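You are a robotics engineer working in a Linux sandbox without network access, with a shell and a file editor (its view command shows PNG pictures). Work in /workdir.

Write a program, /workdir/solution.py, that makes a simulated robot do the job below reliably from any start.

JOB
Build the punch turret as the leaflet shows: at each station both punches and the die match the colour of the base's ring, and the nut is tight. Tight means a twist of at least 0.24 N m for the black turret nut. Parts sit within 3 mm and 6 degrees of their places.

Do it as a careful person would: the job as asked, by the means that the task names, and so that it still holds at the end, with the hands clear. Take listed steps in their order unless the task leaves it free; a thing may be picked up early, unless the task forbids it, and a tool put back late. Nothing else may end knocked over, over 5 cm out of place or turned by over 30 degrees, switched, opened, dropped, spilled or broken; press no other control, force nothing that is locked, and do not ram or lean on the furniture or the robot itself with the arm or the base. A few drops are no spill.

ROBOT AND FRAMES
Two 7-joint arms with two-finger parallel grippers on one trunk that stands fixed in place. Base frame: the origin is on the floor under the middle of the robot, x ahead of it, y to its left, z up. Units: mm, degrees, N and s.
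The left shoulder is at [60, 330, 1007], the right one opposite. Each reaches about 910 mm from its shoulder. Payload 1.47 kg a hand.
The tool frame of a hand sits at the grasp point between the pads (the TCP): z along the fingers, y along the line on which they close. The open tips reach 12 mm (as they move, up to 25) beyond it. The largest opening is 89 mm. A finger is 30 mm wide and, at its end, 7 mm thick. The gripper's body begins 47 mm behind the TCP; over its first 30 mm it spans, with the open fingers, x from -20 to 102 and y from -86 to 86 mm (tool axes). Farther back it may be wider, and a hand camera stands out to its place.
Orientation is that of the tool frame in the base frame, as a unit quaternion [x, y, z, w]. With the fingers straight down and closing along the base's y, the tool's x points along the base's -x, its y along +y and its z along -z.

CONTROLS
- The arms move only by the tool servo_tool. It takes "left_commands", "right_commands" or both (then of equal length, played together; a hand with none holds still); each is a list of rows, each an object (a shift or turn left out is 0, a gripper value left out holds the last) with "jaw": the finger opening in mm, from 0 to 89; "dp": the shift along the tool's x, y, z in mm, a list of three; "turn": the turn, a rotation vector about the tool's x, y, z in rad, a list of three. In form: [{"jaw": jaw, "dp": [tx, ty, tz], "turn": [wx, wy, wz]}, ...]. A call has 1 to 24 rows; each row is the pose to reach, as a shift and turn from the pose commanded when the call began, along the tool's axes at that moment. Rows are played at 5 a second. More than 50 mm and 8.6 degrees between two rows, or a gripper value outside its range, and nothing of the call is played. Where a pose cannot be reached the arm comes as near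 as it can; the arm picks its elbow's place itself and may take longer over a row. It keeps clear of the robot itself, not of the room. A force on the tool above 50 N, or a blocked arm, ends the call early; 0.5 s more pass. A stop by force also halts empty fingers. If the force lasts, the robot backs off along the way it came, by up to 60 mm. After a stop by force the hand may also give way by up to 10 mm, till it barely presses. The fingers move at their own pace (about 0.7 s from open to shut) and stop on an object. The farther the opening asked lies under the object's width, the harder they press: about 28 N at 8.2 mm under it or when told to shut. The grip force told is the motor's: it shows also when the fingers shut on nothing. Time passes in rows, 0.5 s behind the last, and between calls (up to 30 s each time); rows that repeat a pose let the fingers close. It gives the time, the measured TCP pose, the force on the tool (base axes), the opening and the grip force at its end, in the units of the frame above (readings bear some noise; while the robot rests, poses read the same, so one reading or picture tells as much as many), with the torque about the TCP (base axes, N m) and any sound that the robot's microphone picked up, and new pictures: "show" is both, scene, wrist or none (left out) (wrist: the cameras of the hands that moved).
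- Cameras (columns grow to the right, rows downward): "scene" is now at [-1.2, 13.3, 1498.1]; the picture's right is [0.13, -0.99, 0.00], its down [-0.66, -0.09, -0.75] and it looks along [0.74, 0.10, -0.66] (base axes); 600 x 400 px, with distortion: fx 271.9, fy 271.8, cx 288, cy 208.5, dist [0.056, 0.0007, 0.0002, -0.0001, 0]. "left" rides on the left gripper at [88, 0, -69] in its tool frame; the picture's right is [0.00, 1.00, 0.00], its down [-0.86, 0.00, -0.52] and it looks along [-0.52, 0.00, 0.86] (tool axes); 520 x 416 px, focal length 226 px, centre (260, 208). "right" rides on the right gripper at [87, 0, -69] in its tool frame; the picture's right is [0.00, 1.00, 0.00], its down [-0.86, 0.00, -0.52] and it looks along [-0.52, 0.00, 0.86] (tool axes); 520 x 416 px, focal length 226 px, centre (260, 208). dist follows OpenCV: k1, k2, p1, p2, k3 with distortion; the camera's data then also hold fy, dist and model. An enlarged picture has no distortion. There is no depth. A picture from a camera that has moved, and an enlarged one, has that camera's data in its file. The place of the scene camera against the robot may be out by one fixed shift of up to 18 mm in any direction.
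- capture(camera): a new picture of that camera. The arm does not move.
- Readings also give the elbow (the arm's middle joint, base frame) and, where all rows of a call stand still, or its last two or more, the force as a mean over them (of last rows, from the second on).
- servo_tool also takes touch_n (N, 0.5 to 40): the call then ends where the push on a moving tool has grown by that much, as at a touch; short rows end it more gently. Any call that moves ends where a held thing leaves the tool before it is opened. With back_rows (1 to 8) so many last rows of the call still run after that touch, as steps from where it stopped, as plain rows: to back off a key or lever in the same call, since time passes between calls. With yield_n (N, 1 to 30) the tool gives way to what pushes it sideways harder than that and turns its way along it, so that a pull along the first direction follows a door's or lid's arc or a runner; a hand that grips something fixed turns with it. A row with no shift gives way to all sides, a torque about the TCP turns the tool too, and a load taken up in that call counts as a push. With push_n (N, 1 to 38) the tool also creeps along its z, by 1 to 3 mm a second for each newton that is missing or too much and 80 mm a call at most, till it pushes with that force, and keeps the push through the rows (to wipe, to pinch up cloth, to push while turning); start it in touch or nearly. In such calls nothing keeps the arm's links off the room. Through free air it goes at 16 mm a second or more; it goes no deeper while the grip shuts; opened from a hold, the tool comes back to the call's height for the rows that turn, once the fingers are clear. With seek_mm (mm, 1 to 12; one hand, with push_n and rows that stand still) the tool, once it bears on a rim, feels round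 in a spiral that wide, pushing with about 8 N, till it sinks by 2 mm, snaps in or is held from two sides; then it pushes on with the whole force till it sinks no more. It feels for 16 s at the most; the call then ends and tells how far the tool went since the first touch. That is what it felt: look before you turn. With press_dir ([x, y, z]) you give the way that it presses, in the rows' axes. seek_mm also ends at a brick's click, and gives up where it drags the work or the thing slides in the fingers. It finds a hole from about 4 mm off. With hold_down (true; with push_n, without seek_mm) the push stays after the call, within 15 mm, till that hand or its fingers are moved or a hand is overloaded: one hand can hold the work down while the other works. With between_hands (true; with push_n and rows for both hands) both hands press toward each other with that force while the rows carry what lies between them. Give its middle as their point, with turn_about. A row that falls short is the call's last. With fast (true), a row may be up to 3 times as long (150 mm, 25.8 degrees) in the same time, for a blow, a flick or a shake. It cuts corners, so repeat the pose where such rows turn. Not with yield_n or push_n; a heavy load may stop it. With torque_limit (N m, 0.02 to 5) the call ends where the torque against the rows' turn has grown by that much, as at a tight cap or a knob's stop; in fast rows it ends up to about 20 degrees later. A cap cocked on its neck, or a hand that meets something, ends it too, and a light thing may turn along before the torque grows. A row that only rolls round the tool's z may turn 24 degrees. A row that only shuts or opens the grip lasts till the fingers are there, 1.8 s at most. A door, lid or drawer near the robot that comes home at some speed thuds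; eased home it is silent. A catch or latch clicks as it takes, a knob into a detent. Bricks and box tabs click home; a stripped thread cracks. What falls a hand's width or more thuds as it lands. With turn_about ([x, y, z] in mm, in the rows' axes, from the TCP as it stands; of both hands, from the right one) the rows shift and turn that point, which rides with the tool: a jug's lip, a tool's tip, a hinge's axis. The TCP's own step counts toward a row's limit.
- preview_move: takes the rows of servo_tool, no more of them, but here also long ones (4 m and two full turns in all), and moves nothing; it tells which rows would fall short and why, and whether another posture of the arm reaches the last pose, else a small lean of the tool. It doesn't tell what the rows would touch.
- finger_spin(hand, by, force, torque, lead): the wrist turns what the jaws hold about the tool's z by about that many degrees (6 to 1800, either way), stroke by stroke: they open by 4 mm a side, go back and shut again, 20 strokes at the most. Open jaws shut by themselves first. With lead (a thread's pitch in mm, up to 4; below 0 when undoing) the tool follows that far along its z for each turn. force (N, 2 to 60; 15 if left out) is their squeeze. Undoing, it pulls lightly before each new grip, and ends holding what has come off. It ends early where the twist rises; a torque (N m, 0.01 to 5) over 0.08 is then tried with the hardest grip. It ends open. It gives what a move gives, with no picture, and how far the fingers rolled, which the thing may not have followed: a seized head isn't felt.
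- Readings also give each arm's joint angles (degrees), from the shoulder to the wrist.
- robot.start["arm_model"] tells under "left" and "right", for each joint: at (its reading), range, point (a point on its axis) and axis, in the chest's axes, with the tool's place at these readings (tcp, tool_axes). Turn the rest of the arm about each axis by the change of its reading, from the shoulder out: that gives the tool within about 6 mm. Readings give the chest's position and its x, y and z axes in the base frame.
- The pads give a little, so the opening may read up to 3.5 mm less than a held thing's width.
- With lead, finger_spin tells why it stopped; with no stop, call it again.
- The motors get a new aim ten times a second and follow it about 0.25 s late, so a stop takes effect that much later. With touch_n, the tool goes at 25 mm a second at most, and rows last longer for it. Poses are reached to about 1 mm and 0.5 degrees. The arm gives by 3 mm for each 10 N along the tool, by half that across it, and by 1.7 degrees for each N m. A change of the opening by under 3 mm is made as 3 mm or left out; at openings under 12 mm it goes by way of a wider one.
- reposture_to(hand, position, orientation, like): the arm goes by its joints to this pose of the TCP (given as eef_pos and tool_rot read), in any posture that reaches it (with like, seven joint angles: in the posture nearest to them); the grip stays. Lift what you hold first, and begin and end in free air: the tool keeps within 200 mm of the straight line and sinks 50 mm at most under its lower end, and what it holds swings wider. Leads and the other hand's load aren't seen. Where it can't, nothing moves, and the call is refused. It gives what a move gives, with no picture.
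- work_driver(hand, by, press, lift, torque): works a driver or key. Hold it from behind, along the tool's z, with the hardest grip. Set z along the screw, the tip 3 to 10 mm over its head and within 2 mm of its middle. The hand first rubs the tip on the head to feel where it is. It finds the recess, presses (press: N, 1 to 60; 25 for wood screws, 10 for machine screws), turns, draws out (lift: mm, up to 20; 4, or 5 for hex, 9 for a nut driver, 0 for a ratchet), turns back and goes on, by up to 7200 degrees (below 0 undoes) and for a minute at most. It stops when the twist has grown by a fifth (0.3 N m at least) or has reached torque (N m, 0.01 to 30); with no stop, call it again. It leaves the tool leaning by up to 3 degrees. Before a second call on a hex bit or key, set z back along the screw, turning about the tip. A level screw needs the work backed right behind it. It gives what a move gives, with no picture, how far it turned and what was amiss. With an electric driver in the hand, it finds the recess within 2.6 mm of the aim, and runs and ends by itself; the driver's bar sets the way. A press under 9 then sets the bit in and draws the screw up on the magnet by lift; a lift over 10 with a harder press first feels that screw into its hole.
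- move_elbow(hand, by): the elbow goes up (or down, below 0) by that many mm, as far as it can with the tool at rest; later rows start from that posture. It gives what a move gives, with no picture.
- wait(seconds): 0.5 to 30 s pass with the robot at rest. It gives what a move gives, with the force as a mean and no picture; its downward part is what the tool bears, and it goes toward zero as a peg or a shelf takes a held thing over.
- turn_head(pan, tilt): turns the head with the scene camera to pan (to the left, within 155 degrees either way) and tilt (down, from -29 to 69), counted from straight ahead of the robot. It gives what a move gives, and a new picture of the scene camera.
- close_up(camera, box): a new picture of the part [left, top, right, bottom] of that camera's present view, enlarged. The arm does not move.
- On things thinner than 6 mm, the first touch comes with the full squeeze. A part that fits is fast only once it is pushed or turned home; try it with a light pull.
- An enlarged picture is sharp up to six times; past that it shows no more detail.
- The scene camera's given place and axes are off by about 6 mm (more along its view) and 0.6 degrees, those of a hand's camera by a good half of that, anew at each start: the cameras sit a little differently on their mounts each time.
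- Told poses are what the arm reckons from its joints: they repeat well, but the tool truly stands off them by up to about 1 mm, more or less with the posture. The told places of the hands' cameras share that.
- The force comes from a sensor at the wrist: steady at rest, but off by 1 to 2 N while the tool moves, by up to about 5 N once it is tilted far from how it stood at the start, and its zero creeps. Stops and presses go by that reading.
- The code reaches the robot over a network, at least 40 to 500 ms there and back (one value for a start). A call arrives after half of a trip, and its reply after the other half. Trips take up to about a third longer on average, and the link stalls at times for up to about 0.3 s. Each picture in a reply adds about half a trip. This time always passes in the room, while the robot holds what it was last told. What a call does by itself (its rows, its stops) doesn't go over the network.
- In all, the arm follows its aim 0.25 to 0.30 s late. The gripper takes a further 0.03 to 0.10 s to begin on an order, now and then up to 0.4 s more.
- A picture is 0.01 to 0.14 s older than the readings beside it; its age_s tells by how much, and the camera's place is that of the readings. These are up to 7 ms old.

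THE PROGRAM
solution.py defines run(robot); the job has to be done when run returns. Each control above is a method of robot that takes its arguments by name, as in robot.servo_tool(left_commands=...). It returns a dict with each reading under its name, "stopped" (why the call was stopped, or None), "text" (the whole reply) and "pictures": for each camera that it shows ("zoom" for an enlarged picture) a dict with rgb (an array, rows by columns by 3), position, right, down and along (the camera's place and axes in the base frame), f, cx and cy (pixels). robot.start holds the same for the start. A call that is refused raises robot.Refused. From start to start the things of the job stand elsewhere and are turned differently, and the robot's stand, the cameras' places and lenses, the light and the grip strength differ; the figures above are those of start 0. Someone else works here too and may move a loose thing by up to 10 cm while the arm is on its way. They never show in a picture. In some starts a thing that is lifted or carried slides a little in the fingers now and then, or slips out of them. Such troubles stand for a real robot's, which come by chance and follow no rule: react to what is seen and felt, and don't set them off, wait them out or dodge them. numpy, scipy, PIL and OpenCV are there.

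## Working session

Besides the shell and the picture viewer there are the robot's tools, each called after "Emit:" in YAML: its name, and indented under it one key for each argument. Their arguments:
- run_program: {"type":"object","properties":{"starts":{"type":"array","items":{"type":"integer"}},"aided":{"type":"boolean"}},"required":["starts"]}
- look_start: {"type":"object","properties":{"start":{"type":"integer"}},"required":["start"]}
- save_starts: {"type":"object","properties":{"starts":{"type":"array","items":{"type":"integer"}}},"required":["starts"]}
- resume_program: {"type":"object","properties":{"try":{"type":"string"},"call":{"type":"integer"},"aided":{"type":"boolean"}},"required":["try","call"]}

Start 0 reads:
time: 0.0
left_eef_pos: [357.4, 159.1, 1203.5]
left_tool_rot: [0.001, 1.0, 0.001, 0.0]
left_contact_force: [0.0, 0.0, 0.0]
left_ft_torque: [0.0, 0.0, 0.0]
left_gripper_width: 88.8
left_grasp_force: 0.1
left_joint angles: [45.2, -20.4, -10.9, 97.3, -3.9, 102.7, -145.9]
left_elbow: [28.9, 375.0, 1300.1]
right_eef_pos: [353.3, -169.0, 1236.1]
right_tool_rot: [0.0, 1.0, 0.0, 0.0]
right_contact_force: [0.0, 0.0, 0.0]
right_ft_torque: [0.0, 0.0, 0.0]
right_gripper_width: 88.8
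right_grasp_force: 0.1
right_joint angles: [68.8, -21.7, -26.9, 89.8, -10.2, 109.5, -139.9]
right_elbow: [59.0, -399.0, 1297.1]
chest position: [-0.1, -0.0, 1007.0]
chest axes: [[1.0, 0.0, 0.0], [0.0, 1.0, 0.0], [0.0, 0.0, 1.0]]
head pan, tilt: [7.5, 41.6]
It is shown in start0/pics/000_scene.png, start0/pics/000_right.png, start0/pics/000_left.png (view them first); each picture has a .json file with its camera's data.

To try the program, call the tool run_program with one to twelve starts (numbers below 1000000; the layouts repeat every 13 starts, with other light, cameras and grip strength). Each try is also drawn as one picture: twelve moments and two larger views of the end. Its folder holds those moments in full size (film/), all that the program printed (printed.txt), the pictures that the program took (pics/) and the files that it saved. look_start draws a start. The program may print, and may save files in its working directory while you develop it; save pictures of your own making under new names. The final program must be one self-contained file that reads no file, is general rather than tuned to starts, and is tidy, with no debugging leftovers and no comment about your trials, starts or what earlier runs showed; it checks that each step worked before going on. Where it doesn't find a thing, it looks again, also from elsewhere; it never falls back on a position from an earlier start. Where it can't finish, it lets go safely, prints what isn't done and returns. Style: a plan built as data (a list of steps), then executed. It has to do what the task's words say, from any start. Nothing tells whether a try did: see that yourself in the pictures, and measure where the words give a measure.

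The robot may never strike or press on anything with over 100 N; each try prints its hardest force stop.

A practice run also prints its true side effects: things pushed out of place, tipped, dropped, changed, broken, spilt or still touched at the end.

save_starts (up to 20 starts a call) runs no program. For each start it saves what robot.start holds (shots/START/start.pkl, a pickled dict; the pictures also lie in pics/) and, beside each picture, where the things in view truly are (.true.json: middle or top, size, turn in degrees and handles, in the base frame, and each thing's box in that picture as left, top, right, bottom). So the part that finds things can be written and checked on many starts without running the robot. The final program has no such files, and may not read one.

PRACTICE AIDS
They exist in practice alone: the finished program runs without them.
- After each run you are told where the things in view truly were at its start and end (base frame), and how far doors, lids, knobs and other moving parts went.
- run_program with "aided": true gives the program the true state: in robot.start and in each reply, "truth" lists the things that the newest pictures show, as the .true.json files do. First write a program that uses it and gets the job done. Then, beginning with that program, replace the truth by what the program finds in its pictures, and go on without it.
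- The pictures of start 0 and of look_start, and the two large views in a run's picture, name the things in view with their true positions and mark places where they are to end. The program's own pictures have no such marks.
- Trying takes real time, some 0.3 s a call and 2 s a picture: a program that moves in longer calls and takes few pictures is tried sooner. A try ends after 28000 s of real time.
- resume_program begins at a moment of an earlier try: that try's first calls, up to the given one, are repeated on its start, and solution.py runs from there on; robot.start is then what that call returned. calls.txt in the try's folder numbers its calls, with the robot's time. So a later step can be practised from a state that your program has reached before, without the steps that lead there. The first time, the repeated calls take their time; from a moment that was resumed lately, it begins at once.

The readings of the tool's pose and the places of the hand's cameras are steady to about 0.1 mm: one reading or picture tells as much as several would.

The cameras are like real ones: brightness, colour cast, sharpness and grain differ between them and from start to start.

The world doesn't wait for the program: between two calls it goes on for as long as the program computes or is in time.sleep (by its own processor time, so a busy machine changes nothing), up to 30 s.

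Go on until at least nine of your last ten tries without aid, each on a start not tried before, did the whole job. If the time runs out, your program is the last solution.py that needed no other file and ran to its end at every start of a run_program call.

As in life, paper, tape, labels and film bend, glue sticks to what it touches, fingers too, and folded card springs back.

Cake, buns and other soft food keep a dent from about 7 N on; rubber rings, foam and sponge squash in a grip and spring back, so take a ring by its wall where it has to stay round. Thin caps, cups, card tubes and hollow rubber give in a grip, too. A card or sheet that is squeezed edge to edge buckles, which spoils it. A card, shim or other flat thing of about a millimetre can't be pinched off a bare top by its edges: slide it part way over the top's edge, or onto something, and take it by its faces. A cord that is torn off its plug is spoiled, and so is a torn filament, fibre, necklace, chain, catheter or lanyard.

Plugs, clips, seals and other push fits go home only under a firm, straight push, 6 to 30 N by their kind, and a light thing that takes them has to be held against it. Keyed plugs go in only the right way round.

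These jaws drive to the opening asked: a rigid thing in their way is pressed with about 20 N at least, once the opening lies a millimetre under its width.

```bash
cd /workdir; ls -laR . | head -50; for f in start0/pics/*.json; do echo $f; cat $f; echo; done; nproc; free -g; python3 -V; pip list 2>/dev/null
```

```text
.:
total 16
drwxr-xr-x  4 agent agent 4096 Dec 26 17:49 .
drwxr-xr-x 22 root  root  4096 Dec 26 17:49 ..
drwxr-xr-x  2 agent agent 4096 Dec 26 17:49 pics
drwxr-xr-x  3 agent agent 4096 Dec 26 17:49 start0

./pics:
total 8
drwxr-xr-x 2 agent agent 4096 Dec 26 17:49 .
drwxr-xr-x 4 agent agent 4096 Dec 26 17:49 ..

./start0:
total 12
drwxr-xr-x 3 agent agent 4096 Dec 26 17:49 .
drwxr-xr-x 4 agent agent 4096 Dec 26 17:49 ..
drwxr-xr-x 2 agent agent 4096 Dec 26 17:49 pics

./start0/pics:
total 960
drwxr-xr-x 2 agent agent   4096 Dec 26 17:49 .
drwxr-xr-x 3 agent agent   4096 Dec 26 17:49 ..
-rw-r--r-- 1 agent agent    194 Jan  1  1970 000_left.json
-rw-r--r-- 1 agent agent 315908 Jan  1  1970 000_left.png
-rw-r--r-- 1 agent agent    193 Jan  1  1970 000_right.json
-rw-r--r-- 1 agent agent 277568 Jan  1  1970 000_right.png
-rw-r--r-- 1 agent agent    269 Jan  1  1970 000_scene.json
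-rw-r--r-- 1 agent agent 361663 Jan  1  1970 000_scene.png
start0/pics/000_left.json
{"position": [269.6, 159.6, 1272.4], "right": [0.0032, 1.0, 0.0012], "down": [0.8562, -0.0033, 0.5167], "along": [0.5167, -0.0006, -0.8562], "f": 226.4, "cx": 260.0, "cy": 208.0, "age_s": 0.047}
start0/pics/000_right.json
{"position": [266.4, -169.7, 1305.1], "right": [0.0025, 1.0, -0.0], "down": [0.8562, -0.0021, 0.5168], "along": [0.5168, -0.0013, -0.8562], "f": 226.4, "cx": 260.0, "cy": 208.0, "age_s": 0.046}
start0/pics/000_scene.json
{"position": [-1.2, 13.3, 1498.1], "right": [0.131, -0.9914, 0.0], "down": [-0.6587, -0.087, -0.7473], "along": [0.7409, 0.0979, -0.6644], "f": 271.9, "cx": 288.0, "cy": 208.5, "fy": 271.8, "dist": [0.056, 0.0007, 0.0002, -0.0001, 0], "model": "radial", "age_s": 0.025}
2
               total        used        free      shared  buff/cache   available
Mem:               3           0           3           0           0           3
Swap:              0           0           0
Python 3.13.15
```

View /workdir/start0/pics/000_scene.png

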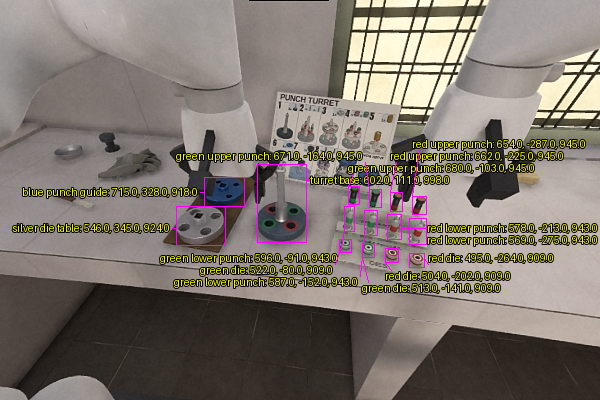

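View /workdir/start0/pics/000_right.png

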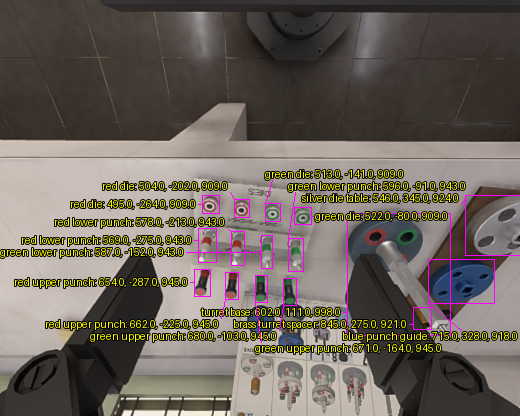

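View /workdir/start0/pics/000_left.png

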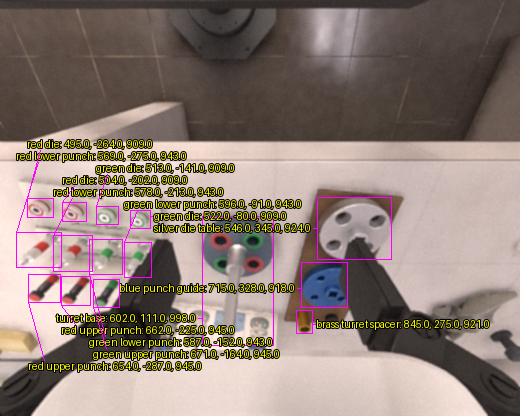

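Emit:
save_starts:
  starts: [0,1,2,3,4,5,6,7,8,9,10,11,12]

```text
shots/0: start.pkl, pics/000_scene.true.json, pics/000_right.true.json, pics/000_left.true.json
shots/1: start.pkl, pics/000_scene.true.json, pics/000_right.true.json, pics/000_left.true.json
shots/2: start.pkl, pics/000_scene.true.json, pics/000_right.true.json, pics/000_left.true.json
shots/3: start.pkl, pics/000_scene.true.json, pics/000_right.true.json, pics/000_left.true.json
shots/4: start.pkl, pics/000_scene.true.json, pics/000_right.true.json, pics/000_left.true.json
shots/5: start.pkl, pics/000_scene.true.json, pics/000_right.true.json, pics/000_left.true.json
shots/6: start.pkl, pics/000_scene.true.json, pics/000_right.true.json, pics/000_left.true.json
shots/7: start.pkl, pics/000_scene.true.json, pics/000_right.true.json, pics/000_left.true.json
shots/8: start.pkl, pics/000_scene.true.json, pics/000_right.true.json, pics/000_left.true.json
shots/9: start.pkl, pics/000_scene.true.json, pics/000_right.true.json, pics/000_left.true.json
shots/10: start.pkl, pics/000_scene.true.json, pics/000_right.true.json, pics/000_left.true.json
shots/11: start.pkl, pics/000_scene.true.json, pics/000_right.true.json, pics/000_left.true.json
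shots/12: start.pkl, pics/000_scene.true.json, pics/000_right.true.json, pics/000_left.true.json
```

```bash
cd /workdir; ls -R shots | head -30; cat shots/0/pics/*.true.json; python3 -c "
import pickle
d=pickle.load(open('shots/0/start.pkl','rb'))
for k,v in d.items():
    if k!='pictures': print(k,repr(v))
    else: print({c:{kk:(vv if kk!='rgb' else vv.shape) for kk,vv in p.items()} for c,p in v.items()})
"
```

```text
shots:
0
1
10
11
12
2
3
4
5
6
7
8
9

shots/0:
pics
start.pkl

shots/0/pics:
000_left.json
000_left.png
000_left.true.json
000_right.json
000_right.png
000_right.true.json
000_scene.json
000_scene.png
000_scene.true.json

{"time_s": 0.0, "things": [{"name": "turret base", "centre": [602.0, 111.0, 998.0], "size": [152.0, 152.0, 216.0], "yaw": -90.0, "tilt": 0, "foot_top_z": [890.0, 1106.0], "box": [202, 216, 273, 345]}, {"name": "silver die table", "centre": [546.0, 345.0, 924.0], "size": [136.0, 136.0, 49.0], "yaw": -96.0, "tilt": 0, "foot_top_z": [900.0, 949.0], "box": [317, 197, 391, 259]}, {"name": "blue punch guide", "centre": [715.0, 328.0, 918.0], "size": [136.0, 136.0, 36.0], "yaw": -96.0, "tilt": 0, "foot_top_z": [900.0, 936.0], "box": [301, 262, 347, 307]}, {"name": "brass turret spacer", "centre": [845.0, 275.0, 921.0], "size": [35.0, 35.0, 42.0], "yaw": -96.0, "tilt": 0, "foot_top_z": [900.0, 942.0], "box": [296, 310, 312, 333]}, {"name": "green lower punch", "centre": [596.0, -91.0, 943.0], "size": [25.0, 25.0, 90.0], "yaw": -98.0, "tilt": 0, "foot_top_z": [898.0, 988.0], "box": [124, 242, 151, 277]}, {"name": "green die", "centre": [522.0, -80.0, 909.0], "size": [29.0, 29.0, 22.0], "yaw": -98.0, "tilt": 0, "foot_top_z": [898.0, 920.0], "box": [130, 210, 150, 228]}, {"name": "green upper punch", "centre": [680.0, -103.0, 945.0], "size": [25.0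, 25.0, 95.0], "yaw": -98.0, "tilt": 0, "foot_top_z": [898.0, 993.0]}, {"name": "red lower punch", "centre": [578.0, -213.0, 943.0], "size": [25.0, 25.0, 90.0], "yaw": -98.0, "tilt": 0, "foot_top_z": [898.0, 988.0], "box": [53, 235, 92, 271]}, {"name": "red die", "centre": [504.0, -202.0, 909.0], "size": [29.0, 29.0, 22.0], "yaw": -98.0, "tilt": 0, "foot_top_z": [898.0, 920.0], "box": [62, 202, 86, 221]}, {"name": "red upper punch", "centre": [662.0, -225.0, 945.0], "size": [25.0, 25.0, 95.0], "yaw": -98.0, "tilt": 0, "foot_top_z": [898.0, 993.0], "box": [61, 276, 90, 305]}, {"name": "green lower punch", "centre": [587.0, -152.0, 943.0], "size": [25.0, 25.0, 90.0], "yaw": -98.0, "tilt": 0, "foot_top_z": [898.0, 988.0], "box": [89, 239, 122, 274]}, {"name": "green die", "centre": [513.0, -141.0, 909.0], "size": [29.0, 29.0, 22.0], "yaw": -98.0, "tilt": 0, "foot_top_z": [898.0, 920.0], "box": [96, 206, 118, 224]}, {"name": "green upper punch", "centre": [671.0, -164.0, 945.0], "size": [25.0, 25.0, 95.0], "yaw": -98.0, "tilt": 0, "foot_top_z": [898.0, 993.0], "box": [93, 279, 119, 307]}, {"name": "red lower punch", "centre": [569.0, -275.0, 943.0], "size": [25.0, 25.0, 90.0], "yaw": -98.0, "tilt": 0, "foot_top_z": [898.0, 988.0], "box": [16, 232, 61, 267]}, {"name": "red die", "centre": [495.0, -264.0, 909.0], "size": [29.0, 29.0, 22.0], "yaw": -98.0, "tilt": 0, "foot_top_z": [898.0, 920.0], "box": [27, 198, 53, 217]}, {"name": "red upper punch", "centre": [654.0, -287.0, 945.0], "size": [25.0, 25.0, 95.0], "yaw": -98.0, "tilt": 0, "foot_top_z": [898.0, 993.0], "box": [28, 274, 60, 302]}]}{"time_s": 0.0, "things": [{"name": "turret base", "centre": [602.0, 111.0, 998.0], "size": [152.0, 152.0, 216.0], "yaw": -90.0, "tilt": 0, "foot_top_z": [890.0, 1106.0], "box": [347, 213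, 450, 335]}, {"name": "silver die table", "centre": [546.0, 345.0, 924.0], "size": [136.0, 136.0, 49.0], "yaw": -96.0, "tilt": 0, "foot_top_z": [900.0, 949.0], "box": [465, 195, 520, 255]}, {"name": "blue punch guide", "centre": [715.0, 328.0, 918.0], "size": [136.0, 136.0, 36.0], "yaw": -96.0, "tilt": 0, "foot_top_z": [900.0, 936.0], "box": [428, 259, 494, 303]}, {"name": "brass turret spacer", "centre": [845.0, 275.0, 921.0], "size": [35.0, 35.0, 42.0], "yaw": -96.0, "tilt": 0, "foot_top_z": [900.0, 942.0], "box": [413, 307, 431, 329]}, {"name": "green lower punch", "centre": [596.0, -91.0, 943.0], "size": [25.0, 25.0, 90.0], "yaw": -98.0, "tilt": 0, "foot_top_z": [898.0, 988.0], "box": [288, 238, 303, 271]}, {"name": "green die", "centre": [522.0, -80.0, 909.0], "size": [29.0, 29.0, 22.0], "yaw": -98.0, "tilt": 0, "foot_top_z": [898.0, 920.0], "box": [294, 207, 311, 224]}, {"name": "green upper punch", "centre": [680.0, -103.0, 945.0], "size": [25.0, 25.0, 95.0], "yaw": -98.0, "tilt": 0, "foot_top_z": [898.0, 993.0], "box": [283, 278, 296, 305]}, {"name": "red lower punch", "centre": [578.0, -213.0, 943.0], "size": [25.0, 25.0, 90.0], "yaw": -98.0, "tilt": 0, "foot_top_z": [898.0, 988.0], "box": [231, 231, 244, 265]}, {"name": "red die", "centre": [504.0, -202.0, 909.0], "size": [29.0, 29.0, 22.0], "yaw": -98.0, "tilt": 0, "foot_top_z": [898.0, 920.0], "box": [234, 199, 249, 217]}, {"name": "red upper punch", "centre": [662.0, -225.0, 945.0], "size": [25.0, 25.0, 95.0], "yaw": -98.0, "tilt": 0, "foot_top_z": [898.0, 993.0], "box": [225, 272, 238, 299]}, {"name": "green lower punch", "centre": [587.0, -152.0, 943.0], "size": [25.0, 25.0, 90.0], "yaw": -98.0, "tilt": 0, "foot_top_z": [898.0, 988.0], "box": [261, 235, 272, 268]}, {"name": "green die", "centre": [513.0,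 -141.0, 909.0], "size": [29.0, 29.0, 22.0], "yaw": -98.0, "tilt": 0, "foot_top_z": [898.0, 920.0], "box": [265, 203, 280, 221]}, {"name": "green upper punch", "centre": [671.0, -164.0, 945.0], "size": [25.0, 25.0, 95.0], "yaw": -98.0, "tilt": 0, "foot_top_z": [898.0, 993.0], "box": [255, 275, 267, 302]}, {"name": "red lower punch", "centre": [569.0, -275.0, 943.0], "size": [25.0, 25.0, 90.0], "yaw": -98.0, "tilt": 0, "foot_top_z": [898.0, 988.0], "box": [198, 228, 216, 262]}, {"name": "red die", "centre": [495.0, -264.0, 909.0], "size": [29.0, 29.0, 22.0], "yaw": -98.0, "tilt": 0, "foot_top_z": [898.0, 920.0], "box": [202, 195, 219, 213]}, {"name": "red upper punch", "centre": [654.0, -287.0, 945.0], "size": [25.0, 25.0, 95.0], "yaw": -98.0, "tilt": 0, "foot_top_z": [898.0, 993.0], "box": [194, 269, 210, 296]}]}{"time_s": 0.0, "things": [{"name": "turret base", "centre": [602.0, 111.0, 998.0], "size": [152.0, 152.0, 216.0], "yaw": -90.0, "tilt": 0, "foot_top_z": [890.0, 1106.0], "box": [257, 164, 306, 242]}, {"name": "silver die table", "centre": [546.0, 345.0, 924.0], "size": [136.0, 136.0, 49.0], "yaw": -96.0, "tilt": 0, "foot_top_z": [900.0, 949.0], "box": [176, 206, 225, 245]}, {"name": "blue punch guide", "centre": [715.0, 328.0, 918.0], "size": [136.0, 136.0, 36.0], "yaw": -96.0, "tilt": 0, "foot_top_z": [900.0, 936.0], "box": [204, 177, 244, 206]}, {"name": "brass turret spacer", "centre": [845.0, 275.0, 921.0], "size": [35.0, 35.0, 42.0], "yaw": -96.0, "tilt": 0, "foot_top_z": [900.0, 942.0]}, {"name": "green lower punch", "centre": [596.0, -91.0, 943.0], "size": [25.0, 25.0, 90.0], "yaw": -98.0, "tilt": 0, "foot_top_z": [898.0, 988.0], "box": [344, 206, 354, 231]}, {"name": "green die", "centre": [522.0, -80.0, 909.0], "size": [29.0, 29.0, 22.0], "yaw": -98.0,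 "tilt": 0, "foot_top_z": [898.0, 920.0], "box": [339, 239, 351, 252]}, {"name": "green upper punch", "centre": [680.0, -103.0, 945.0], "size": [25.0, 25.0, 95.0], "yaw": -98.0, "tilt": 0, "foot_top_z": [898.0, 993.0], "box": [348, 186, 359, 204]}, {"name": "red lower punch", "centre": [578.0, -213.0, 943.0], "size": [25.0, 25.0, 90.0], "yaw": -98.0, "tilt": 0, "foot_top_z": [898.0, 988.0], "box": [387, 214, 401, 239]}, {"name": "red die", "centre": [504.0, -202.0, 909.0], "size": [29.0, 29.0, 22.0], "yaw": -98.0, "tilt": 0, "foot_top_z": [898.0, 920.0], "box": [385, 248, 398, 262]}, {"name": "red upper punch", "centre": [662.0, -225.0, 945.0], "size": [25.0, 25.0, 95.0], "yaw": -98.0, "tilt": 0, "foot_top_z": [898.0, 993.0], "box": [390, 192, 402, 211]}, {"name": "green lower punch", "centre": [587.0, -152.0, 943.0], "size": [25.0, 25.0, 90.0], "yaw": -98.0, "tilt": 0, "foot_top_z": [898.0, 988.0], "box": [364, 210, 377, 235]}, {"name": "green die", "centre": [513.0, -141.0, 909.0], "size": [29.0, 29.0, 22.0], "yaw": -98.0, "tilt": 0, "foot_top_z": [898.0, 920.0], "box": [362, 243, 374, 257]}, {"name": "green upper punch", "centre": [671.0, -164.0, 945.0], "size": [25.0, 25.0, 95.0], "yaw": -98.0, "tilt": 0, "foot_top_z": [898.0, 993.0], "box": [369, 189, 381, 207]}, {"name": "red lower punch", "centre": [569.0, -275.0, 943.0], "size": [25.0, 25.0, 90.0], "yaw": -98.0, "tilt": 0, "foot_top_z": [898.0, 988.0], "box": [409, 218, 426, 244]}, {"name": "red die", "centre": [495.0, -264.0, 909.0], "size": [29.0, 29.0, 22.0], "yaw": -98.0, "tilt": 0, "foot_top_z": [898.0, 920.0], "box": [409, 253, 424, 267]}, {"name": "red upper punch", "centre": [654.0, -287.0, 945.0], "size": [25.0, 25.0, 95.0], "yaw": -98.0, "tilt": 0, "foot_top_z": [898.0, 993.0], "box": [412, 196, 426, 214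]}]}stopped None
text 'time: 0.0\nleft_eef_pos: [357.4, 159.1, 1203.5]\nleft_tool_rot: [0.001, 1.0, 0.001, 0.0]\nleft_contact_force: [0.0, 0.0, 0.0]\nleft_ft_torque: [0.0, 0.0, 0.0]\nleft_gripper_width: 88.8\nleft_grasp_force: 0.1\nleft_joint angles: [45.2, -20.4, -10.9, 97.3, -3.9, 102.7, -145.9]\nleft_elbow: [28.9, 375.0, 1300.1]\nright_eef_pos: [353.3, -169.0, 1236.1]\nright_tool_rot: [0.0, 1.0, 0.0, 0.0]\nright_contact_force: [0.0, 0.0, 0.0]\nright_ft_torque: [0.0, 0.0, 0.0]\nright_gripper_width: 88.8\nright_grasp_force: 0.1\nright_joint angles: [68.8, -21.7, -26.9, 89.8, -10.2, 109.5, -139.9]\nright_elbow: [59.0, -399.0, 1297.1]\nchest position: [-0.1, -0.0, 1007.0]\nchest axes: [[1.0, 0.0, 0.0], [0.0, 1.0, 0.0], [0.0, 0.0, 1.0]]\nhead pan, tilt: [7.5, 41.6]'
time 0.0
left_eef_pos [357.4, 159.1, 1203.5]
left_tool_rot [0.001, 1.0, 0.001, 0.0]
left_contact_force [0.0, 0.0, 0.0]
left_ft_torque [0.0, 0.0, 0.0]
left_gripper_width 88.8
left_grasp_force 0.1
left_joint angles [45.2, -20.4, -10.9, 97.3, -3.9, 102.7, -145.9]
left_elbow [28.9, 375.0, 1300.1]
right_eef_pos [353.3, -169.0, 1236.1]
right_tool_rot [0.0, 1.0, 0.0, 0.0]
right_contact_force [0.0, 0.0, 0.0]
right_ft_torque [0.0, 0.0, 0.0]
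right_gripper_width 88.8
right_grasp_force 0.1
right_joint angles [68.8, -21.7, -26.9, 89.8, -10.2, 109.5, -139.9]
right_elbow [59.0, -399.0, 1297.1]
chest position [-0.1, -0.0, 1007.0]
chest axes [[1.0, 0.0, 0.0], [0.0, 1.0, 0.0], [0.0, 0.0, 1.0]]
head pan, tilt [7.5, 41.6]
{'scene': {'position': array([-1.2000e+00,  1.3300e+01,  1.4981e+03]), 'right': array([ 0.131 , -0.9914,  0.    ]), 'down': array([-0.6587, -0.087 , -0.7473]), 'along': array([ 0.7409,  0.0979, -0.6644]), 'f': 271.9, 'cx': 288.0, 'cy': 208.5, 'fy': 271.8, 'dist': array([ 0.056 ,  0.0007,  0.0002, -0.0001,  0.    ]), 'model': 'radial', 'age_s': 0.025, 'rgb': (400, 600, 3)}, 'right': {'position': array([ 266.4, -169.7, 1305.1]), 'right': array([ 0.0025,  1.    , -0.    ]), 'down': array([ 0.8562, -0.0021,  0.5168]), 'along': array([ 0.5168, -0.0013, -0.8562]), 'f': 226.4, 'cx': 260.0, 'cy': 208.0, 'age_s': 0.046, 'rgb': (416, 520, 3)}, 'left': {'position': array([ 269.6,  159.6, 1272.4]), 'right': array([0.0032, 1.    , 0.0012]), 'down': array([ 0.8562, -0.0033,  0.5167]), 'along': array([ 5.167e-01, -6.000e-04, -8.562e-01]), 'f': 226.4, 'cx': 260.0, 'cy': 208.0, 'age_s': 0.047, 'rgb': (416, 520, 3)}}
arm_model {'left': {'at': [45.22, -20.4, -10.89, 97.34, -3.93, 102.73, -145.94], 'range': [[-175.0, 175.0], [-116.0, 118.0], [-175.0, 175.0], [-3.0, 181.0], [-175.0, 175.0], [-95.0, 178.0], [-175.0, 175.0]], 'point': [[60.0, 330.0, 0.0], [60.0, 330.0, 0.0], [-11.9, 402.5, 274.6], [29.1, 375.2, 292.6], [294.5, 201.5, 443.3], [294.5, 201.5, 443.3], [357.4, 159.0, 346.3]], 'axis': [[0.0, 0.0, -1.0], [0.7098, 0.7044, 0.0], [0.2456, -0.2475, -0.9373], [0.5723, 0.8174, -0.0659], [-0.8074, 0.5476, -0.2198], [0.5611, 0.8277, 0.0011], [-0.0001, -0.0012, 1.0]], 'slides': [False, False, False, False, False, False, False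], 'tcp': [357.4, 159.2, 196.5], 'tool_axes': [[-1.0, 0.0012, -0.0001], [0.0012, 1.0, 0.0012], [0.0001, 0.0012, -1.0]]}, 'right': {'at': [68.83, -21.71, -26.94, 89.76, -10.25, 109.46, -139.86], 'range': [[-175.0, 175.0], [-116.0, 118.0], [-175.0, 175.0], [-3.0, 181.0], [-175.0, 175.0], [-95.0, 178.0], [-175.0, 175.0]], 'point': [[60.0, -330.0, 0.0], [60.0, -330.0, 0.0], [20.9, -431.1, 272.2], [58.7, -399.1, 289.5], [295.1, -218.0, 475.7], [295.1, -218.0, 475.7], [353.3, -169.0, 378.7]], 'axis': [[0.0, 0.0, 1.0], [-0.9325, 0.3611, 0.0], [-0.1336, -0.3449, 0.9291], [-0.6794, 0.7144, 0.1676], [0.721, 0.6074, 0.3337], [-0.6443, 0.7648, -0.0002], [0.0005, 0.0002, -1.0]], 'slides': [False, False, False, False, False, False, False], 'tcp': [353.3, -169.0, 228.9], 'tool_axes': [[-1.0, 0.0005, -0.0005], [0.0005, 1.0, 0.0002], [0.0005, 0.0002, -1.0]]}}
```

```bash
cd /workdir; mkdir -p dev; cat > dev/lay.py <<'E'
import pickle, json, numpy as np, cv2
ims=[]
for s in range(13):
    d=pickle.load(open(f'shots/{s}/start.pkl','rb'))
    T={}
    for c in ['scene','left','right']:
        for t in json.load(open(f'shots/{s}/pics/000_{c}.true.json'))['things']:
            T[(t['name'],tuple(t['centre']))]=t
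    print('START',s,d['left_eef_pos'],d['right_eef_pos'],d['head pan, tilt'],d['chest position'], d['pictures']['scene']['position'])
    for k,t in sorted(T.items()):
        print('   ',t['name'],t['centre'],t['size'],t['yaw'],t['foot_top_z'])
    im=d['pictures']['scene']['rgb'].copy()
    cv2.putText(im,str(s),(10,30),0,1,(255,0,0),2)
    ims.append(im)
ims+= [np.zeros_like(ims[0])]*2
for n,g in enumerate([ims[:6],ims[6:12]]):
    cv2.imwrite(f'dev/m{n}.png',np.vstack([np.hstack(g[i:i+3]) for i in (0,3)])[...,::-1])
E
python3 dev/lay.py
```

```text
START 0 [357.4, 159.1, 1203.5] [353.3, -169.0, 1236.1] [7.5, 41.6] [-0.1, -0.0, 1007.0] [-1.2000e+00  1.3300e+01  1.4981e+03]
    blue punch guide [715.0, 328.0, 918.0] [136.0, 136.0, 36.0] -96.0 [900.0, 936.0]
    brass turret spacer [845.0, 275.0, 921.0] [35.0, 35.0, 42.0] -96.0 [900.0, 942.0]
    green die [513.0, -141.0, 909.0] [29.0, 29.0, 22.0] -98.0 [898.0, 920.0]
    green die [522.0, -80.0, 909.0] [29.0, 29.0, 22.0] -98.0 [898.0, 920.0]
    green lower punch [587.0, -152.0, 943.0] [25.0, 25.0, 90.0] -98.0 [898.0, 988.0]
    green lower punch [596.0, -91.0, 943.0] [25.0, 25.0, 90.0] -98.0 [898.0, 988.0]
    green upper punch [671.0, -164.0, 945.0] [25.0, 25.0, 95.0] -98.0 [898.0, 993.0]
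    green upper punch [680.0, -103.0, 945.0] [25.0, 25.0, 95.0] -98.0 [898.0, 993.0]
    red die [495.0, -264.0, 909.0] [29.0, 29.0, 22.0] -98.0 [898.0, 920.0]
    red die [504.0, -202.0, 909.0] [29.0, 29.0, 22.0] -98.0 [898.0, 920.0]
    red lower punch [569.0, -275.0, 943.0] [25.0, 25.0, 90.0] -98.0 [898.0, 988.0]
    red lower punch [578.0, -213.0, 943.0] [25.0, 25.0, 90.0] -98.0 [898.0, 988.0]
    red upper punch [654.0, -287.0, 945.0] [25.0, 25.0, 95.0] -98.0 [898.0, 993.0]
    red upper punch [662.0, -225.0, 945.0] [25.0, 25.0, 95.0] -98.0 [898.0, 993.0]
    silver die table [546.0, 345.0, 924.0] [136.0, 136.0, 49.0] -96.0 [900.0, 949.0]
    turret base [602.0, 111.0, 998.0] [152.0, 152.0, 216.0] -90.0 [890.0, 1106.0]
START 1 [376.5, 106.8, 1161.5] [342.2, -189.9, 1229.1] [3.0, 41.0] [-0.2, -0.1, 1007.2] [2.0000e-01 5.4000e+00 1.4992e+03]
    blue punch guide [714.0, 342.0, 918.0] [136.0, 136.0, 36.0] -87.0 [900.0, 936.0]
    brass turret spacer [851.0, 310.0, 921.0] [35.0, 35.0, 42.0] -87.0 [900.0, 942.0]
    green die [481.0, -110.0, 909.0] [29.0, 29.0, 22.0] -78.0 [898.0, 920.0]
    green die [494.0, -170.0, 909.0] [29.0, 29.0, 22.0] -78.0 [898.0, 920.0]
    green lower punch [554.0, -94.0, 943.0] [25.0, 25.0, 90.0] -78.0 [898.0, 988.0]
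    green lower punch [567.0, -155.0, 943.0] [25.0, 25.0, 90.0] -78.0 [898.0, 988.0]
    green upper punch [637.0, -76.0, 945.0] [25.0, 25.0, 95.0] -78.0 [898.0, 993.0]
    green upper punch [650.0, -137.0, 945.0] [25.0, 25.0, 95.0] -78.0 [898.0, 993.0]
    red die [506.0, -231.0, 909.0] [29.0, 29.0, 22.0] -78.0 [898.0, 920.0]
    red die [519.0, -292.0, 909.0] [29.0, 29.0, 22.0] -78.0 [898.0, 920.0]
    red lower punch [580.0, -215.0, 943.0] [25.0, 25.0, 90.0] -78.0 [898.0, 988.0]
    red lower punch [593.0, -276.0, 943.0] [25.0, 25.0, 90.0] -78.0 [898.0, 988.0]
    red upper punch [663.0, -198.0, 945.0] [25.0, 25.0, 95.0] -78.0 [898.0, 993.0]
    red upper punch [676.0, -258.0, 945.0] [25.0, 25.0, 95.0] -78.0 [898.0, 993.0]
    silver die table [544.0, 332.0, 924.0] [136.0, 136.0, 49.0] -87.0 [900.0, 949.0]
    turret base [584.0, 91.0, 998.0] [152.0, 152.0, 216.0] -103.0 [890.0, 1106.0]
START 2 [376.2, 108.1, 1193.4] [356.3, -160.5, 1225.6] [4.3, 41.2] [-0.1, 0.1, 1007.0] [-1.0000e-01  7.7000e+00  1.4988e+03]
    blue punch guide [683.0, 315.0, 918.0] [136.0, 136.0, 36.0] -87.0 [900.0, 936.0]
    brass turret spacer [820.0, 281.0, 921.0] [35.0, 35.0, 42.0] -87.0 [900.0, 942.0]
    green die [513.0, -79.0, 909.0] [29.0, 29.0, 22.0] -88.0 [898.0, 920.0]
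    green die [516.0, -140.0, 909.0] [29.0, 29.0, 22.0] -88.0 [898.0, 920.0]
    green lower punch [588.0, -76.0, 943.0] [25.0, 25.0, 90.0] -88.0 [898.0, 988.0]
    green lower punch [591.0, -138.0, 943.0] [25.0, 25.0, 90.0] -88.0 [898.0, 988.0]
    green upper punch [673.0, -72.0, 945.0] [25.0, 25.0, 95.0] -88.0 [898.0, 993.0]
    green upper punch [676.0, -134.0, 945.0] [25.0, 25.0, 95.0] -88.0 [898.0, 993.0]
    red die [518.0, -202.0, 909.0] [29.0, 29.0, 22.0] -88.0 [898.0, 920.0]
    red die [521.0, -264.0, 909.0] [29.0, 29.0, 22.0] -88.0 [898.0, 920.0]
    red lower punch [593.0, -200.0, 943.0] [25.0, 25.0, 90.0] -88.0 [898.0, 988.0]
    red lower punch [596.0, -261.0, 943.0] [25.0, 25.0, 90.0] -88.0 [898.0, 988.0]
    red upper punch [678.0, -196.0, 945.0] [25.0, 25.0, 95.0] -88.0 [898.0, 993.0]
    red upper punch [681.0, -258.0, 945.0] [25.0, 25.0, 95.0] -88.0 [898.0, 993.0]
    silver die table [513.0, 306.0, 924.0] [136.0, 136.0, 49.0] -87.0 [900.0, 949.0]
    turret base [585.0, 110.0, 998.0] [152.0, 152.0, 216.0] -87.0 [890.0, 1106.0]
START 3 [374.4, 115.3, 1209.8] [334.5, -202.9, 1233.8] [4.3, 40.1] [0.1, 0.1, 1006.9] [1.0000e+00 7.8000e+00 1.5008e+03]
    blue punch guide [718.0, 331.0, 918.0] [136.0, 136.0, 36.0] -95.0 [900.0, 936.0]
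    brass turret spacer [849.0, 279.0, 921.0] [35.0, 35.0, 42.0] -95.0 [900.0, 942.0]
    green die [501.0, -143.0, 909.0] [29.0, 29.0, 22.0] -95.0 [898.0, 920.0]
    green die [506.0, -81.0, 909.0] [29.0, 29.0, 22.0] -95.0 [898.0, 920.0]
    green lower punch [575.0, -150.0, 943.0] [25.0, 25.0, 90.0] -95.0 [898.0, 988.0]
    green lower punch [581.0, -88.0, 943.0] [25.0, 25.0, 90.0] -95.0 [898.0, 988.0]
    green upper punch [660.0, -158.0, 945.0] [25.0, 25.0, 95.0] -95.0 [898.0, 993.0]
    green upper punch [666.0, -96.0, 945.0] [25.0, 25.0, 95.0] -95.0 [898.0, 993.0]
    red die [489.0, -266.0, 909.0] [29.0, 29.0, 22.0] -95.0 [898.0, 920.0]
    red die [495.0, -204.0, 909.0] [29.0, 29.0, 22.0] -95.0 [898.0, 920.0]
    red lower punch [564.0, -273.0, 943.0] [25.0, 25.0, 90.0] -95.0 [898.0, 988.0]
    red lower punch [569.0, -211.0, 943.0] [25.0, 25.0, 90.0] -95.0 [898.0, 988.0]
    red upper punch [648.0, -281.0, 945.0] [25.0, 25.0, 95.0] -95.0 [898.0, 993.0]
    red upper punch [654.0, -219.0, 945.0] [25.0, 25.0, 95.0] -95.0 [898.0, 993.0]
    silver die table [549.0, 346.0, 924.0] [136.0, 136.0, 49.0] -95.0 [900.0, 949.0]
    turret base [645.0, 85.0, 998.0] [152.0, 152.0, 216.0] -73.0 [890.0, 1106.0]
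START 4 [375.2, 112.5, 1199.5] [333.1, -205.4, 1205.6] [3.7, 40.1] [-0.1, -0.1, 1006.9] [1.0000e+00 6.8000e+00 1.5008e+03]
    blue punch guide [718.0, 316.0, 918.0] [136.0, 136.0, 36.0] -98.0 [900.0, 936.0]
    brass turret spacer [846.0, 257.0, 921.0] [35.0, 35.0, 42.0] -98.0 [900.0, 942.0]
    green die [498.0, -142.0, 909.0] [29.0, 29.0, 22.0] -90.0 [898.0, 920.0]
    green die [498.0, -80.0, 909.0] [29.0, 29.0, 22.0] -90.0 [898.0, 920.0]
    green lower punch [573.0, -143.0, 943.0] [25.0, 25.0, 90.0] -90.0 [898.0, 988.0]
    green lower punch [573.0, -81.0, 943.0] [25.0, 25.0, 90.0] -90.0 [898.0, 988.0]
    green upper punch [658.0, -144.0, 945.0] [25.0, 25.0, 95.0] -90.0 [898.0, 993.0]
    green upper punch [658.0, -82.0, 945.0] [25.0, 25.0, 95.0] -90.0 [898.0, 993.0]
    red die [497.0, -266.0, 909.0] [29.0, 29.0, 22.0] -90.0 [898.0, 920.0]
    red die [497.0, -204.0, 909.0] [29.0, 29.0, 22.0] -90.0 [898.0, 920.0]
    red lower punch [572.0, -267.0, 943.0] [25.0, 25.0, 90.0] -90.0 [898.0, 988.0]
    red lower punch [572.0, -205.0, 943.0] [25.0, 25.0, 90.0] -90.0 [898.0, 988.0]
    red upper punch [657.0, -268.0, 945.0] [25.0, 25.0, 95.0] -90.0 [898.0, 993.0]
    red upper punch [657.0, -206.0, 945.0] [25.0, 25.0, 95.0] -90.0 [898.0, 993.0]
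    silver die table [550.0, 339.0, 924.0] [136.0, 136.0, 49.0] -98.0 [900.0, 949.0]
    turret base [611.0, 87.0, 998.0] [152.0, 152.0, 216.0] -72.0 [890.0, 1106.0]
START 5 [378.3, 102.1, 1187.7] [353.9, -166.1, 1169.4] [1.1, 40.5] [0.0, 0.2, 1006.9] [8.0000e-01 2.0000e+00 1.5001e+03]
    blue punch guide [733.0, 324.0, 918.0] [136.0, 136.0, 36.0] -87.0 [900.0, 936.0]
    brass turret spacer [870.0, 291.0, 921.0] [35.0, 35.0, 42.0] -87.0 [900.0, 942.0]
    green die [486.0, -88.0, 909.0] [29.0, 29.0, 22.0] -88.0 [898.0, 920.0]
    green die [489.0, -150.0, 909.0] [29.0, 29.0, 22.0] -88.0 [898.0, 920.0]
    green lower punch [561.0, -84.0, 943.0] [25.0, 25.0, 90.0] -88.0 [898.0, 988.0]
    green lower punch [563.0, -146.0, 943.0] [25.0, 25.0, 90.0] -88.0 [898.0, 988.0]
    green upper punch [646.0, -81.0, 945.0] [25.0, 25.0, 95.0] -88.0 [898.0, 993.0]
    green upper punch [648.0, -143.0, 945.0] [25.0, 25.0, 95.0] -88.0 [898.0, 993.0]
    red die [491.0, -211.0, 909.0] [29.0, 29.0, 22.0] -88.0 [898.0, 920.0]
    red die [494.0, -273.0, 909.0] [29.0, 29.0, 22.0] -88.0 [898.0, 920.0]
    red lower punch [566.0, -208.0, 943.0] [25.0, 25.0, 90.0] -88.0 [898.0, 988.0]
    red lower punch [569.0, -270.0, 943.0] [25.0, 25.0, 90.0] -88.0 [898.0, 988.0]
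    red upper punch [651.0, -205.0, 945.0] [25.0, 25.0, 95.0] -88.0 [898.0, 993.0]
    red upper punch [653.0, -267.0, 945.0] [25.0, 25.0, 95.0] -88.0 [898.0, 993.0]
    silver die table [563.0, 316.0, 924.0] [136.0, 136.0, 49.0] -87.0 [900.0, 949.0]
    turret base [663.0, 91.0, 998.0] [152.0, 152.0, 216.0] -99.0 [890.0, 1106.0]
START 6 [372.4, 120.8, 1168.8] [341.5, -191.4, 1227.7] [7.7, 41.5] [0.1, -0.1, 1007.2] [-1.1000e+00  1.3600e+01  1.4984e+03]
    blue punch guide [695.0, 347.0, 918.0] [136.0, 136.0, 36.0] -81.0 [900.0, 936.0]
    brass turret spacer [834.0, 329.0, 921.0] [35.0, 35.0, 42.0] -81.0 [900.0, 942.0]
    green die [480.0, -65.0, 909.0] [29.0, 29.0, 22.0] -88.0 [898.0, 920.0]
    green die [482.0, -127.0, 909.0] [29.0, 29.0, 22.0] -88.0 [898.0, 920.0]
    green lower punch [555.0, -62.0, 943.0] [25.0, 25.0, 90.0] -88.0 [898.0, 988.0]
    green lower punch [557.0, -124.0, 943.0] [25.0, 25.0, 90.0] -88.0 [898.0, 988.0]
    green upper punch [640.0, -59.0, 945.0] [25.0, 25.0, 95.0] -88.0 [898.0, 993.0]
    green upper punch [642.0, -121.0, 945.0] [25.0, 25.0, 95.0] -88.0 [898.0, 993.0]
    red die [485.0, -189.0, 909.0] [29.0, 29.0, 22.0] -88.0 [898.0, 920.0]
    red die [487.0, -251.0, 909.0] [29.0, 29.0, 22.0] -88.0 [898.0, 920.0]
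    red lower punch [560.0, -186.0, 943.0] [25.0, 25.0, 90.0] -88.0 [898.0, 988.0]
    red lower punch [562.0, -248.0, 943.0] [25.0, 25.0, 90.0] -88.0 [898.0, 988.0]
    red upper punch [645.0, -183.0, 945.0] [25.0, 25.0, 95.0] -88.0 [898.0, 993.0]
    red upper punch [647.0, -244.0, 945.0] [25.0, 25.0, 95.0] -88.0 [898.0, 993.0]
    silver die table [527.0, 321.0, 924.0] [136.0, 136.0, 49.0] -81.0 [900.0, 949.0]
    turret base [584.0, 109.0, 998.0] [152.0, 152.0, 216.0] -113.0 [890.0, 1106.0]
START 7 [372.4, 119.7, 1219.8] [356.5, -161.8, 1247.5] [5.9, 40.4] [0.0, 0.0, 1006.9] [4.0000e-01 1.0600e+01 1.5003e+03]
    blue punch guide [733.0, 345.0, 918.0] [136.0, 136.0, 36.0] -84.0 [900.0, 936.0]
    brass turret spacer [872.0, 320.0, 921.0] [35.0, 35.0, 42.0] -84.0 [900.0, 942.0]
    green die [528.0, -115.0, 909.0] [29.0, 29.0, 22.0] -103.0 [898.0, 920.0]
    green die [542.0, -55.0, 909.0] [29.0, 29.0, 22.0] -103.0 [898.0, 920.0]
    green lower punch [600.0, -133.0, 943.0] [25.0, 25.0, 90.0] -103.0 [898.0, 988.0]
    green lower punch [615.0, -73.0, 943.0] [25.0, 25.0, 90.0] -103.0 [898.0, 988.0]
    green upper punch [683.0, -153.0, 945.0] [25.0, 25.0, 95.0] -103.0 [898.0, 993.0]
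    green upper punch [698.0, -92.0, 945.0] [25.0, 25.0, 95.0] -103.0 [898.0, 993.0]
    red die [499.0, -236.0, 909.0] [29.0, 29.0, 22.0] -103.0 [898.0, 920.0]
    red die [513.0, -176.0, 909.0] [29.0, 29.0, 22.0] -103.0 [898.0, 920.0]
    red lower punch [572.0, -253.0, 943.0] [25.0, 25.0, 90.0] -103.0 [898.0, 988.0]
    red lower punch [586.0, -193.0, 943.0] [25.0, 25.0, 90.0] -103.0 [898.0, 988.0]
    red upper punch [654.0, -273.0, 945.0] [25.0, 25.0, 95.0] -103.0 [898.0, 993.0]
    red upper punch [669.0, -213.0, 945.0] [25.0, 25.0, 95.0] -103.0 [898.0, 993.0]
    silver die table [564.0, 327.0, 924.0] [136.0, 136.0, 49.0] -84.0 [900.0, 949.0]
    turret base [619.0, 105.0, 998.0] [152.0, 152.0, 216.0] -85.0 [890.0, 1106.0]
START 8 [361.7, 151.2, 1186.4] [351.5, -171.5, 1197.4] [3.7, 38.6] [0.1, -0.2, 1007.0] [   2.4    6.7 1503.6]
    blue punch guide [719.0, 293.0, 918.0] [136.0, 136.0, 36.0] -90.0 [900.0, 936.0]
    brass turret spacer [854.0, 252.0, 921.0] [35.0, 35.0, 42.0] -90.0 [900.0, 942.0]
    green die [536.0, -112.0, 909.0] [29.0, 29.0, 22.0] -109.0 [898.0, 920.0]
    green die [557.0, -53.0, 909.0] [29.0, 29.0, 22.0] -109.0 [898.0, 920.0]
    green lower punch [607.0, -136.0, 943.0] [25.0, 25.0, 90.0] -109.0 [898.0, 988.0]
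    green lower punch [628.0, -78.0, 943.0] [25.0, 25.0, 90.0] -109.0 [898.0, 988.0]
    green upper punch [688.0, -164.0, 945.0] [25.0, 25.0, 95.0] -109.0 [898.0, 993.0]
    green upper punch [708.0, -106.0, 945.0] [25.0, 25.0, 95.0] -109.0 [898.0, 993.0]
    red die [496.0, -229.0, 909.0] [29.0, 29.0, 22.0] -109.0 [898.0, 920.0]
    red die [516.0, -170.0, 909.0] [29.0, 29.0, 22.0] -109.0 [898.0, 920.0]
    red lower punch [567.0, -253.0, 943.0] [25.0, 25.0, 90.0] -109.0 [898.0, 988.0]
    red lower punch [587.0, -195.0, 943.0] [25.0, 25.0, 90.0] -109.0 [898.0, 988.0]
    red upper punch [647.0, -281.0, 945.0] [25.0, 25.0, 95.0] -109.0 [898.0, 993.0]
    red upper punch [667.0, -223.0, 945.0] [25.0, 25.0, 95.0] -109.0 [898.0, 993.0]
    silver die table [549.0, 293.0, 924.0] [136.0, 136.0, 49.0] -90.0 [900.0, 949.0]
    turret base [626.0, 99.0, 998.0] [152.0, 152.0, 216.0] -81.0 [890.0, 1106.0]
START 9 [366.0, 140.0, 1207.4] [355.8, -163.1, 1212.1] [6.4, 40.1] [0.0, -0.2, 1007.1] [6.0000e-01 1.1600e+01 1.5008e+03]
    blue punch guide [676.0, 316.0, 918.0] [136.0, 136.0, 36.0] -87.0 [900.0, 936.0]
    brass turret spacer [813.0, 283.0, 921.0] [35.0, 35.0, 42.0] -87.0 [900.0, 942.0]
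    green die [497.0, -160.0, 909.0] [29.0, 29.0, 22.0] -92.0 [898.0, 920.0]
    green die [499.0, -98.0, 909.0] [29.0, 29.0, 22.0] -92.0 [898.0, 920.0]
    green lower punch [572.0, -163.0, 943.0] [25.0, 25.0, 90.0] -92.0 [898.0, 988.0]
    green lower punch [574.0, -101.0, 943.0] [25.0, 25.0, 90.0] -92.0 [898.0, 988.0]
    green upper punch [656.0, -167.0, 945.0] [25.0, 25.0, 95.0] -92.0 [898.0, 993.0]
    green upper punch [659.0, -105.0, 945.0] [25.0, 25.0, 95.0] -92.0 [898.0, 993.0]
    red die [492.0, -284.0, 909.0] [29.0, 29.0, 22.0] -92.0 [898.0, 920.0]
    red die [494.0, -222.0, 909.0] [29.0, 29.0, 22.0] -92.0 [898.0, 920.0]
    red lower punch [567.0, -287.0, 943.0] [25.0, 25.0, 90.0] -92.0 [898.0, 988.0]
    red lower punch [569.0, -225.0, 943.0] [25.0, 25.0, 90.0] -92.0 [898.0, 988.0]
    red upper punch [652.0, -290.0, 945.0] [25.0, 25.0, 95.0] -92.0 [898.0, 993.0]
    red upper punch [654.0, -229.0, 945.0] [25.0, 25.0, 95.0] -92.0 [898.0, 993.0]
    silver die table [506.0, 307.0, 924.0] [136.0, 136.0, 49.0] -87.0 [900.0, 949.0]
    turret base [652.0, 86.0, 998.0] [152.0, 152.0, 216.0] -96.0 [890.0, 1106.0]
START 10 [372.2, 122.9, 1176.9] [370.3, -125.5, 1223.5] [8.8, 40.6] [0.1, 0.1, 1006.9] [-5.0000e-01  1.5800e+01  1.4999e+03]
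    blue punch guide [711.0, 340.0, 918.0] [136.0, 136.0, 36.0] -100.0 [900.0, 936.0]
    brass turret spacer [836.0, 277.0, 921.0] [35.0, 35.0, 42.0] -100.0 [900.0, 942.0]
    green die [502.0, -65.0, 909.0] [29.0, 29.0, 22.0] -82.0 [898.0, 920.0]
    green die [511.0, -126.0, 909.0] [29.0, 29.0, 22.0] -82.0 [898.0, 920.0]
    green lower punch [576.0, -54.0, 943.0] [25.0, 25.0, 90.0] -82.0 [898.0, 988.0]
    green lower punch [585.0, -115.0, 943.0] [25.0, 25.0, 90.0] -82.0 [898.0, 988.0]
    green upper punch [660.0, -42.0, 945.0] [25.0, 25.0, 95.0] -82.0 [898.0, 993.0]
    green upper punch [669.0, -103.0, 945.0] [25.0, 25.0, 95.0] -82.0 [898.0, 993.0]
    red die [520.0, -188.0, 909.0] [29.0, 29.0, 22.0] -82.0 [898.0, 920.0]
    red die [529.0, -249.0, 909.0] [29.0, 29.0, 22.0] -82.0 [898.0, 920.0]
    red lower punch [594.0, -177.0, 943.0] [25.0, 25.0, 90.0] -82.0 [898.0, 988.0]
    red lower punch [603.0, -238.0, 943.0] [25.0, 25.0, 90.0] -82.0 [898.0, 988.0]
    red upper punch [678.0, -164.0, 945.0] [25.0, 25.0, 95.0] -82.0 [898.0, 993.0]
    red upper punch [687.0, -226.0, 945.0] [25.0, 25.0, 95.0] -82.0 [898.0, 993.0]
    silver die table [544.0, 371.0, 924.0] [136.0, 136.0, 49.0] -100.0 [900.0, 949.0]
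    turret base [616.0, 100.0, 998.0] [152.0, 152.0, 216.0] -87.0 [890.0, 1106.0]
START 11 [359.7, 154.8, 1189.7] [353.4, -168.5, 1203.2] [9.5, 40.8] [0.0, 0.0, 1006.9] [-9.0000e-01  1.7000e+01  1.4996e+03]
    blue punch guide [682.0, 349.0, 918.0] [136.0, 136.0, 36.0] -87.0 [900.0, 936.0]
    brass turret spacer [819.0, 317.0, 921.0] [35.0, 35.0, 42.0] -87.0 [900.0, 942.0]
    green die [518.0, -132.0, 909.0] [29.0, 29.0, 22.0] -90.0 [898.0, 920.0]
    green die [519.0, -70.0, 909.0] [29.0, 29.0, 22.0] -90.0 [898.0, 920.0]
    green lower punch [593.0, -133.0, 943.0] [25.0, 25.0, 90.0] -90.0 [898.0, 988.0]
    green lower punch [594.0, -71.0, 943.0] [25.0, 25.0, 90.0] -90.0 [898.0, 988.0]
    green upper punch [678.0, -133.0, 945.0] [25.0, 25.0, 95.0] -90.0 [898.0, 993.0]
    green upper punch [679.0, -71.0, 945.0] [25.0, 25.0, 95.0] -90.0 [898.0, 993.0]
    red die [518.0, -256.0, 909.0] [29.0, 29.0, 22.0] -90.0 [898.0, 920.0]
    red die [518.0, -194.0, 909.0] [29.0, 29.0, 22.0] -90.0 [898.0, 920.0]
    red lower punch [593.0, -257.0, 943.0] [25.0, 25.0, 90.0] -90.0 [898.0, 988.0]
    red lower punch [593.0, -195.0, 943.0] [25.0, 25.0, 90.0] -90.0 [898.0, 988.0]
    red upper punch [678.0, -257.0, 945.0] [25.0, 25.0, 95.0] -90.0 [898.0, 993.0]
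    red upper punch [678.0, -195.0, 945.0] [25.0, 25.0, 95.0] -90.0 [898.0, 993.0]
    silver die table [512.0, 340.0, 924.0] [136.0, 136.0, 49.0] -87.0 [900.0, 949.0]
    turret base [593.0, 94.0, 998.0] [152.0, 152.0, 216.0] -119.0 [890.0, 1106.0]
START 12 [372.8, 120.3, 1210.3] [367.0, -136.6, 1240.2] [2.7, 40.2] [-0.0, 0.0, 1006.9] [9.0000e-01 4.9000e+00 1.5006e+03]
    blue punch guide [689.0, 350.0, 918.0] [136.0, 136.0, 36.0] -81.0 [900.0, 936.0]
    brass turret spacer [828.0, 332.0, 921.0] [35.0, 35.0, 42.0] -81.0 [900.0, 942.0]
    green die [487.0, -105.0, 909.0] [29.0, 29.0, 22.0] -75.0 [898.0, 920.0]
    green die [503.0, -165.0, 909.0] [29.0, 29.0, 22.0] -75.0 [898.0, 920.0]
    green lower punch [560.0, -85.0, 943.0] [25.0, 25.0, 90.0] -75.0 [898.0, 988.0]
    green lower punch [576.0, -145.0, 943.0] [25.0, 25.0, 90.0] -75.0 [898.0, 988.0]
    green upper punch [642.0, -63.0, 945.0] [25.0, 25.0, 95.0] -75.0 [898.0, 993.0]
    green upper punch [658.0, -123.0, 945.0] [25.0, 25.0, 95.0] -75.0 [898.0, 993.0]
    red die [519.0, -225.0, 909.0] [29.0, 29.0, 22.0] -75.0 [898.0, 920.0]
    red die [535.0, -285.0, 909.0] [29.0, 29.0, 22.0] -75.0 [898.0, 920.0]
    red lower punch [592.0, -205.0, 943.0] [25.0, 25.0, 90.0] -75.0 [898.0, 988.0]
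    red lower punch [608.0, -265.0, 943.0] [25.0, 25.0, 90.0] -75.0 [898.0, 988.0]
    red upper punch [674.0, -183.0, 945.0] [25.0, 25.0, 95.0] -75.0 [898.0, 993.0]
    red upper punch [690.0, -243.0, 945.0] [25.0, 25.0, 95.0] -75.0 [898.0, 993.0]
    silver die table [521.0, 322.0, 924.0] [136.0, 136.0, 49.0] -81.0 [900.0, 949.0]
    turret base [669.0, 103.0, 998.0] [152.0, 152.0, 216.0] -79.0 [890.0, 1106.0]
```

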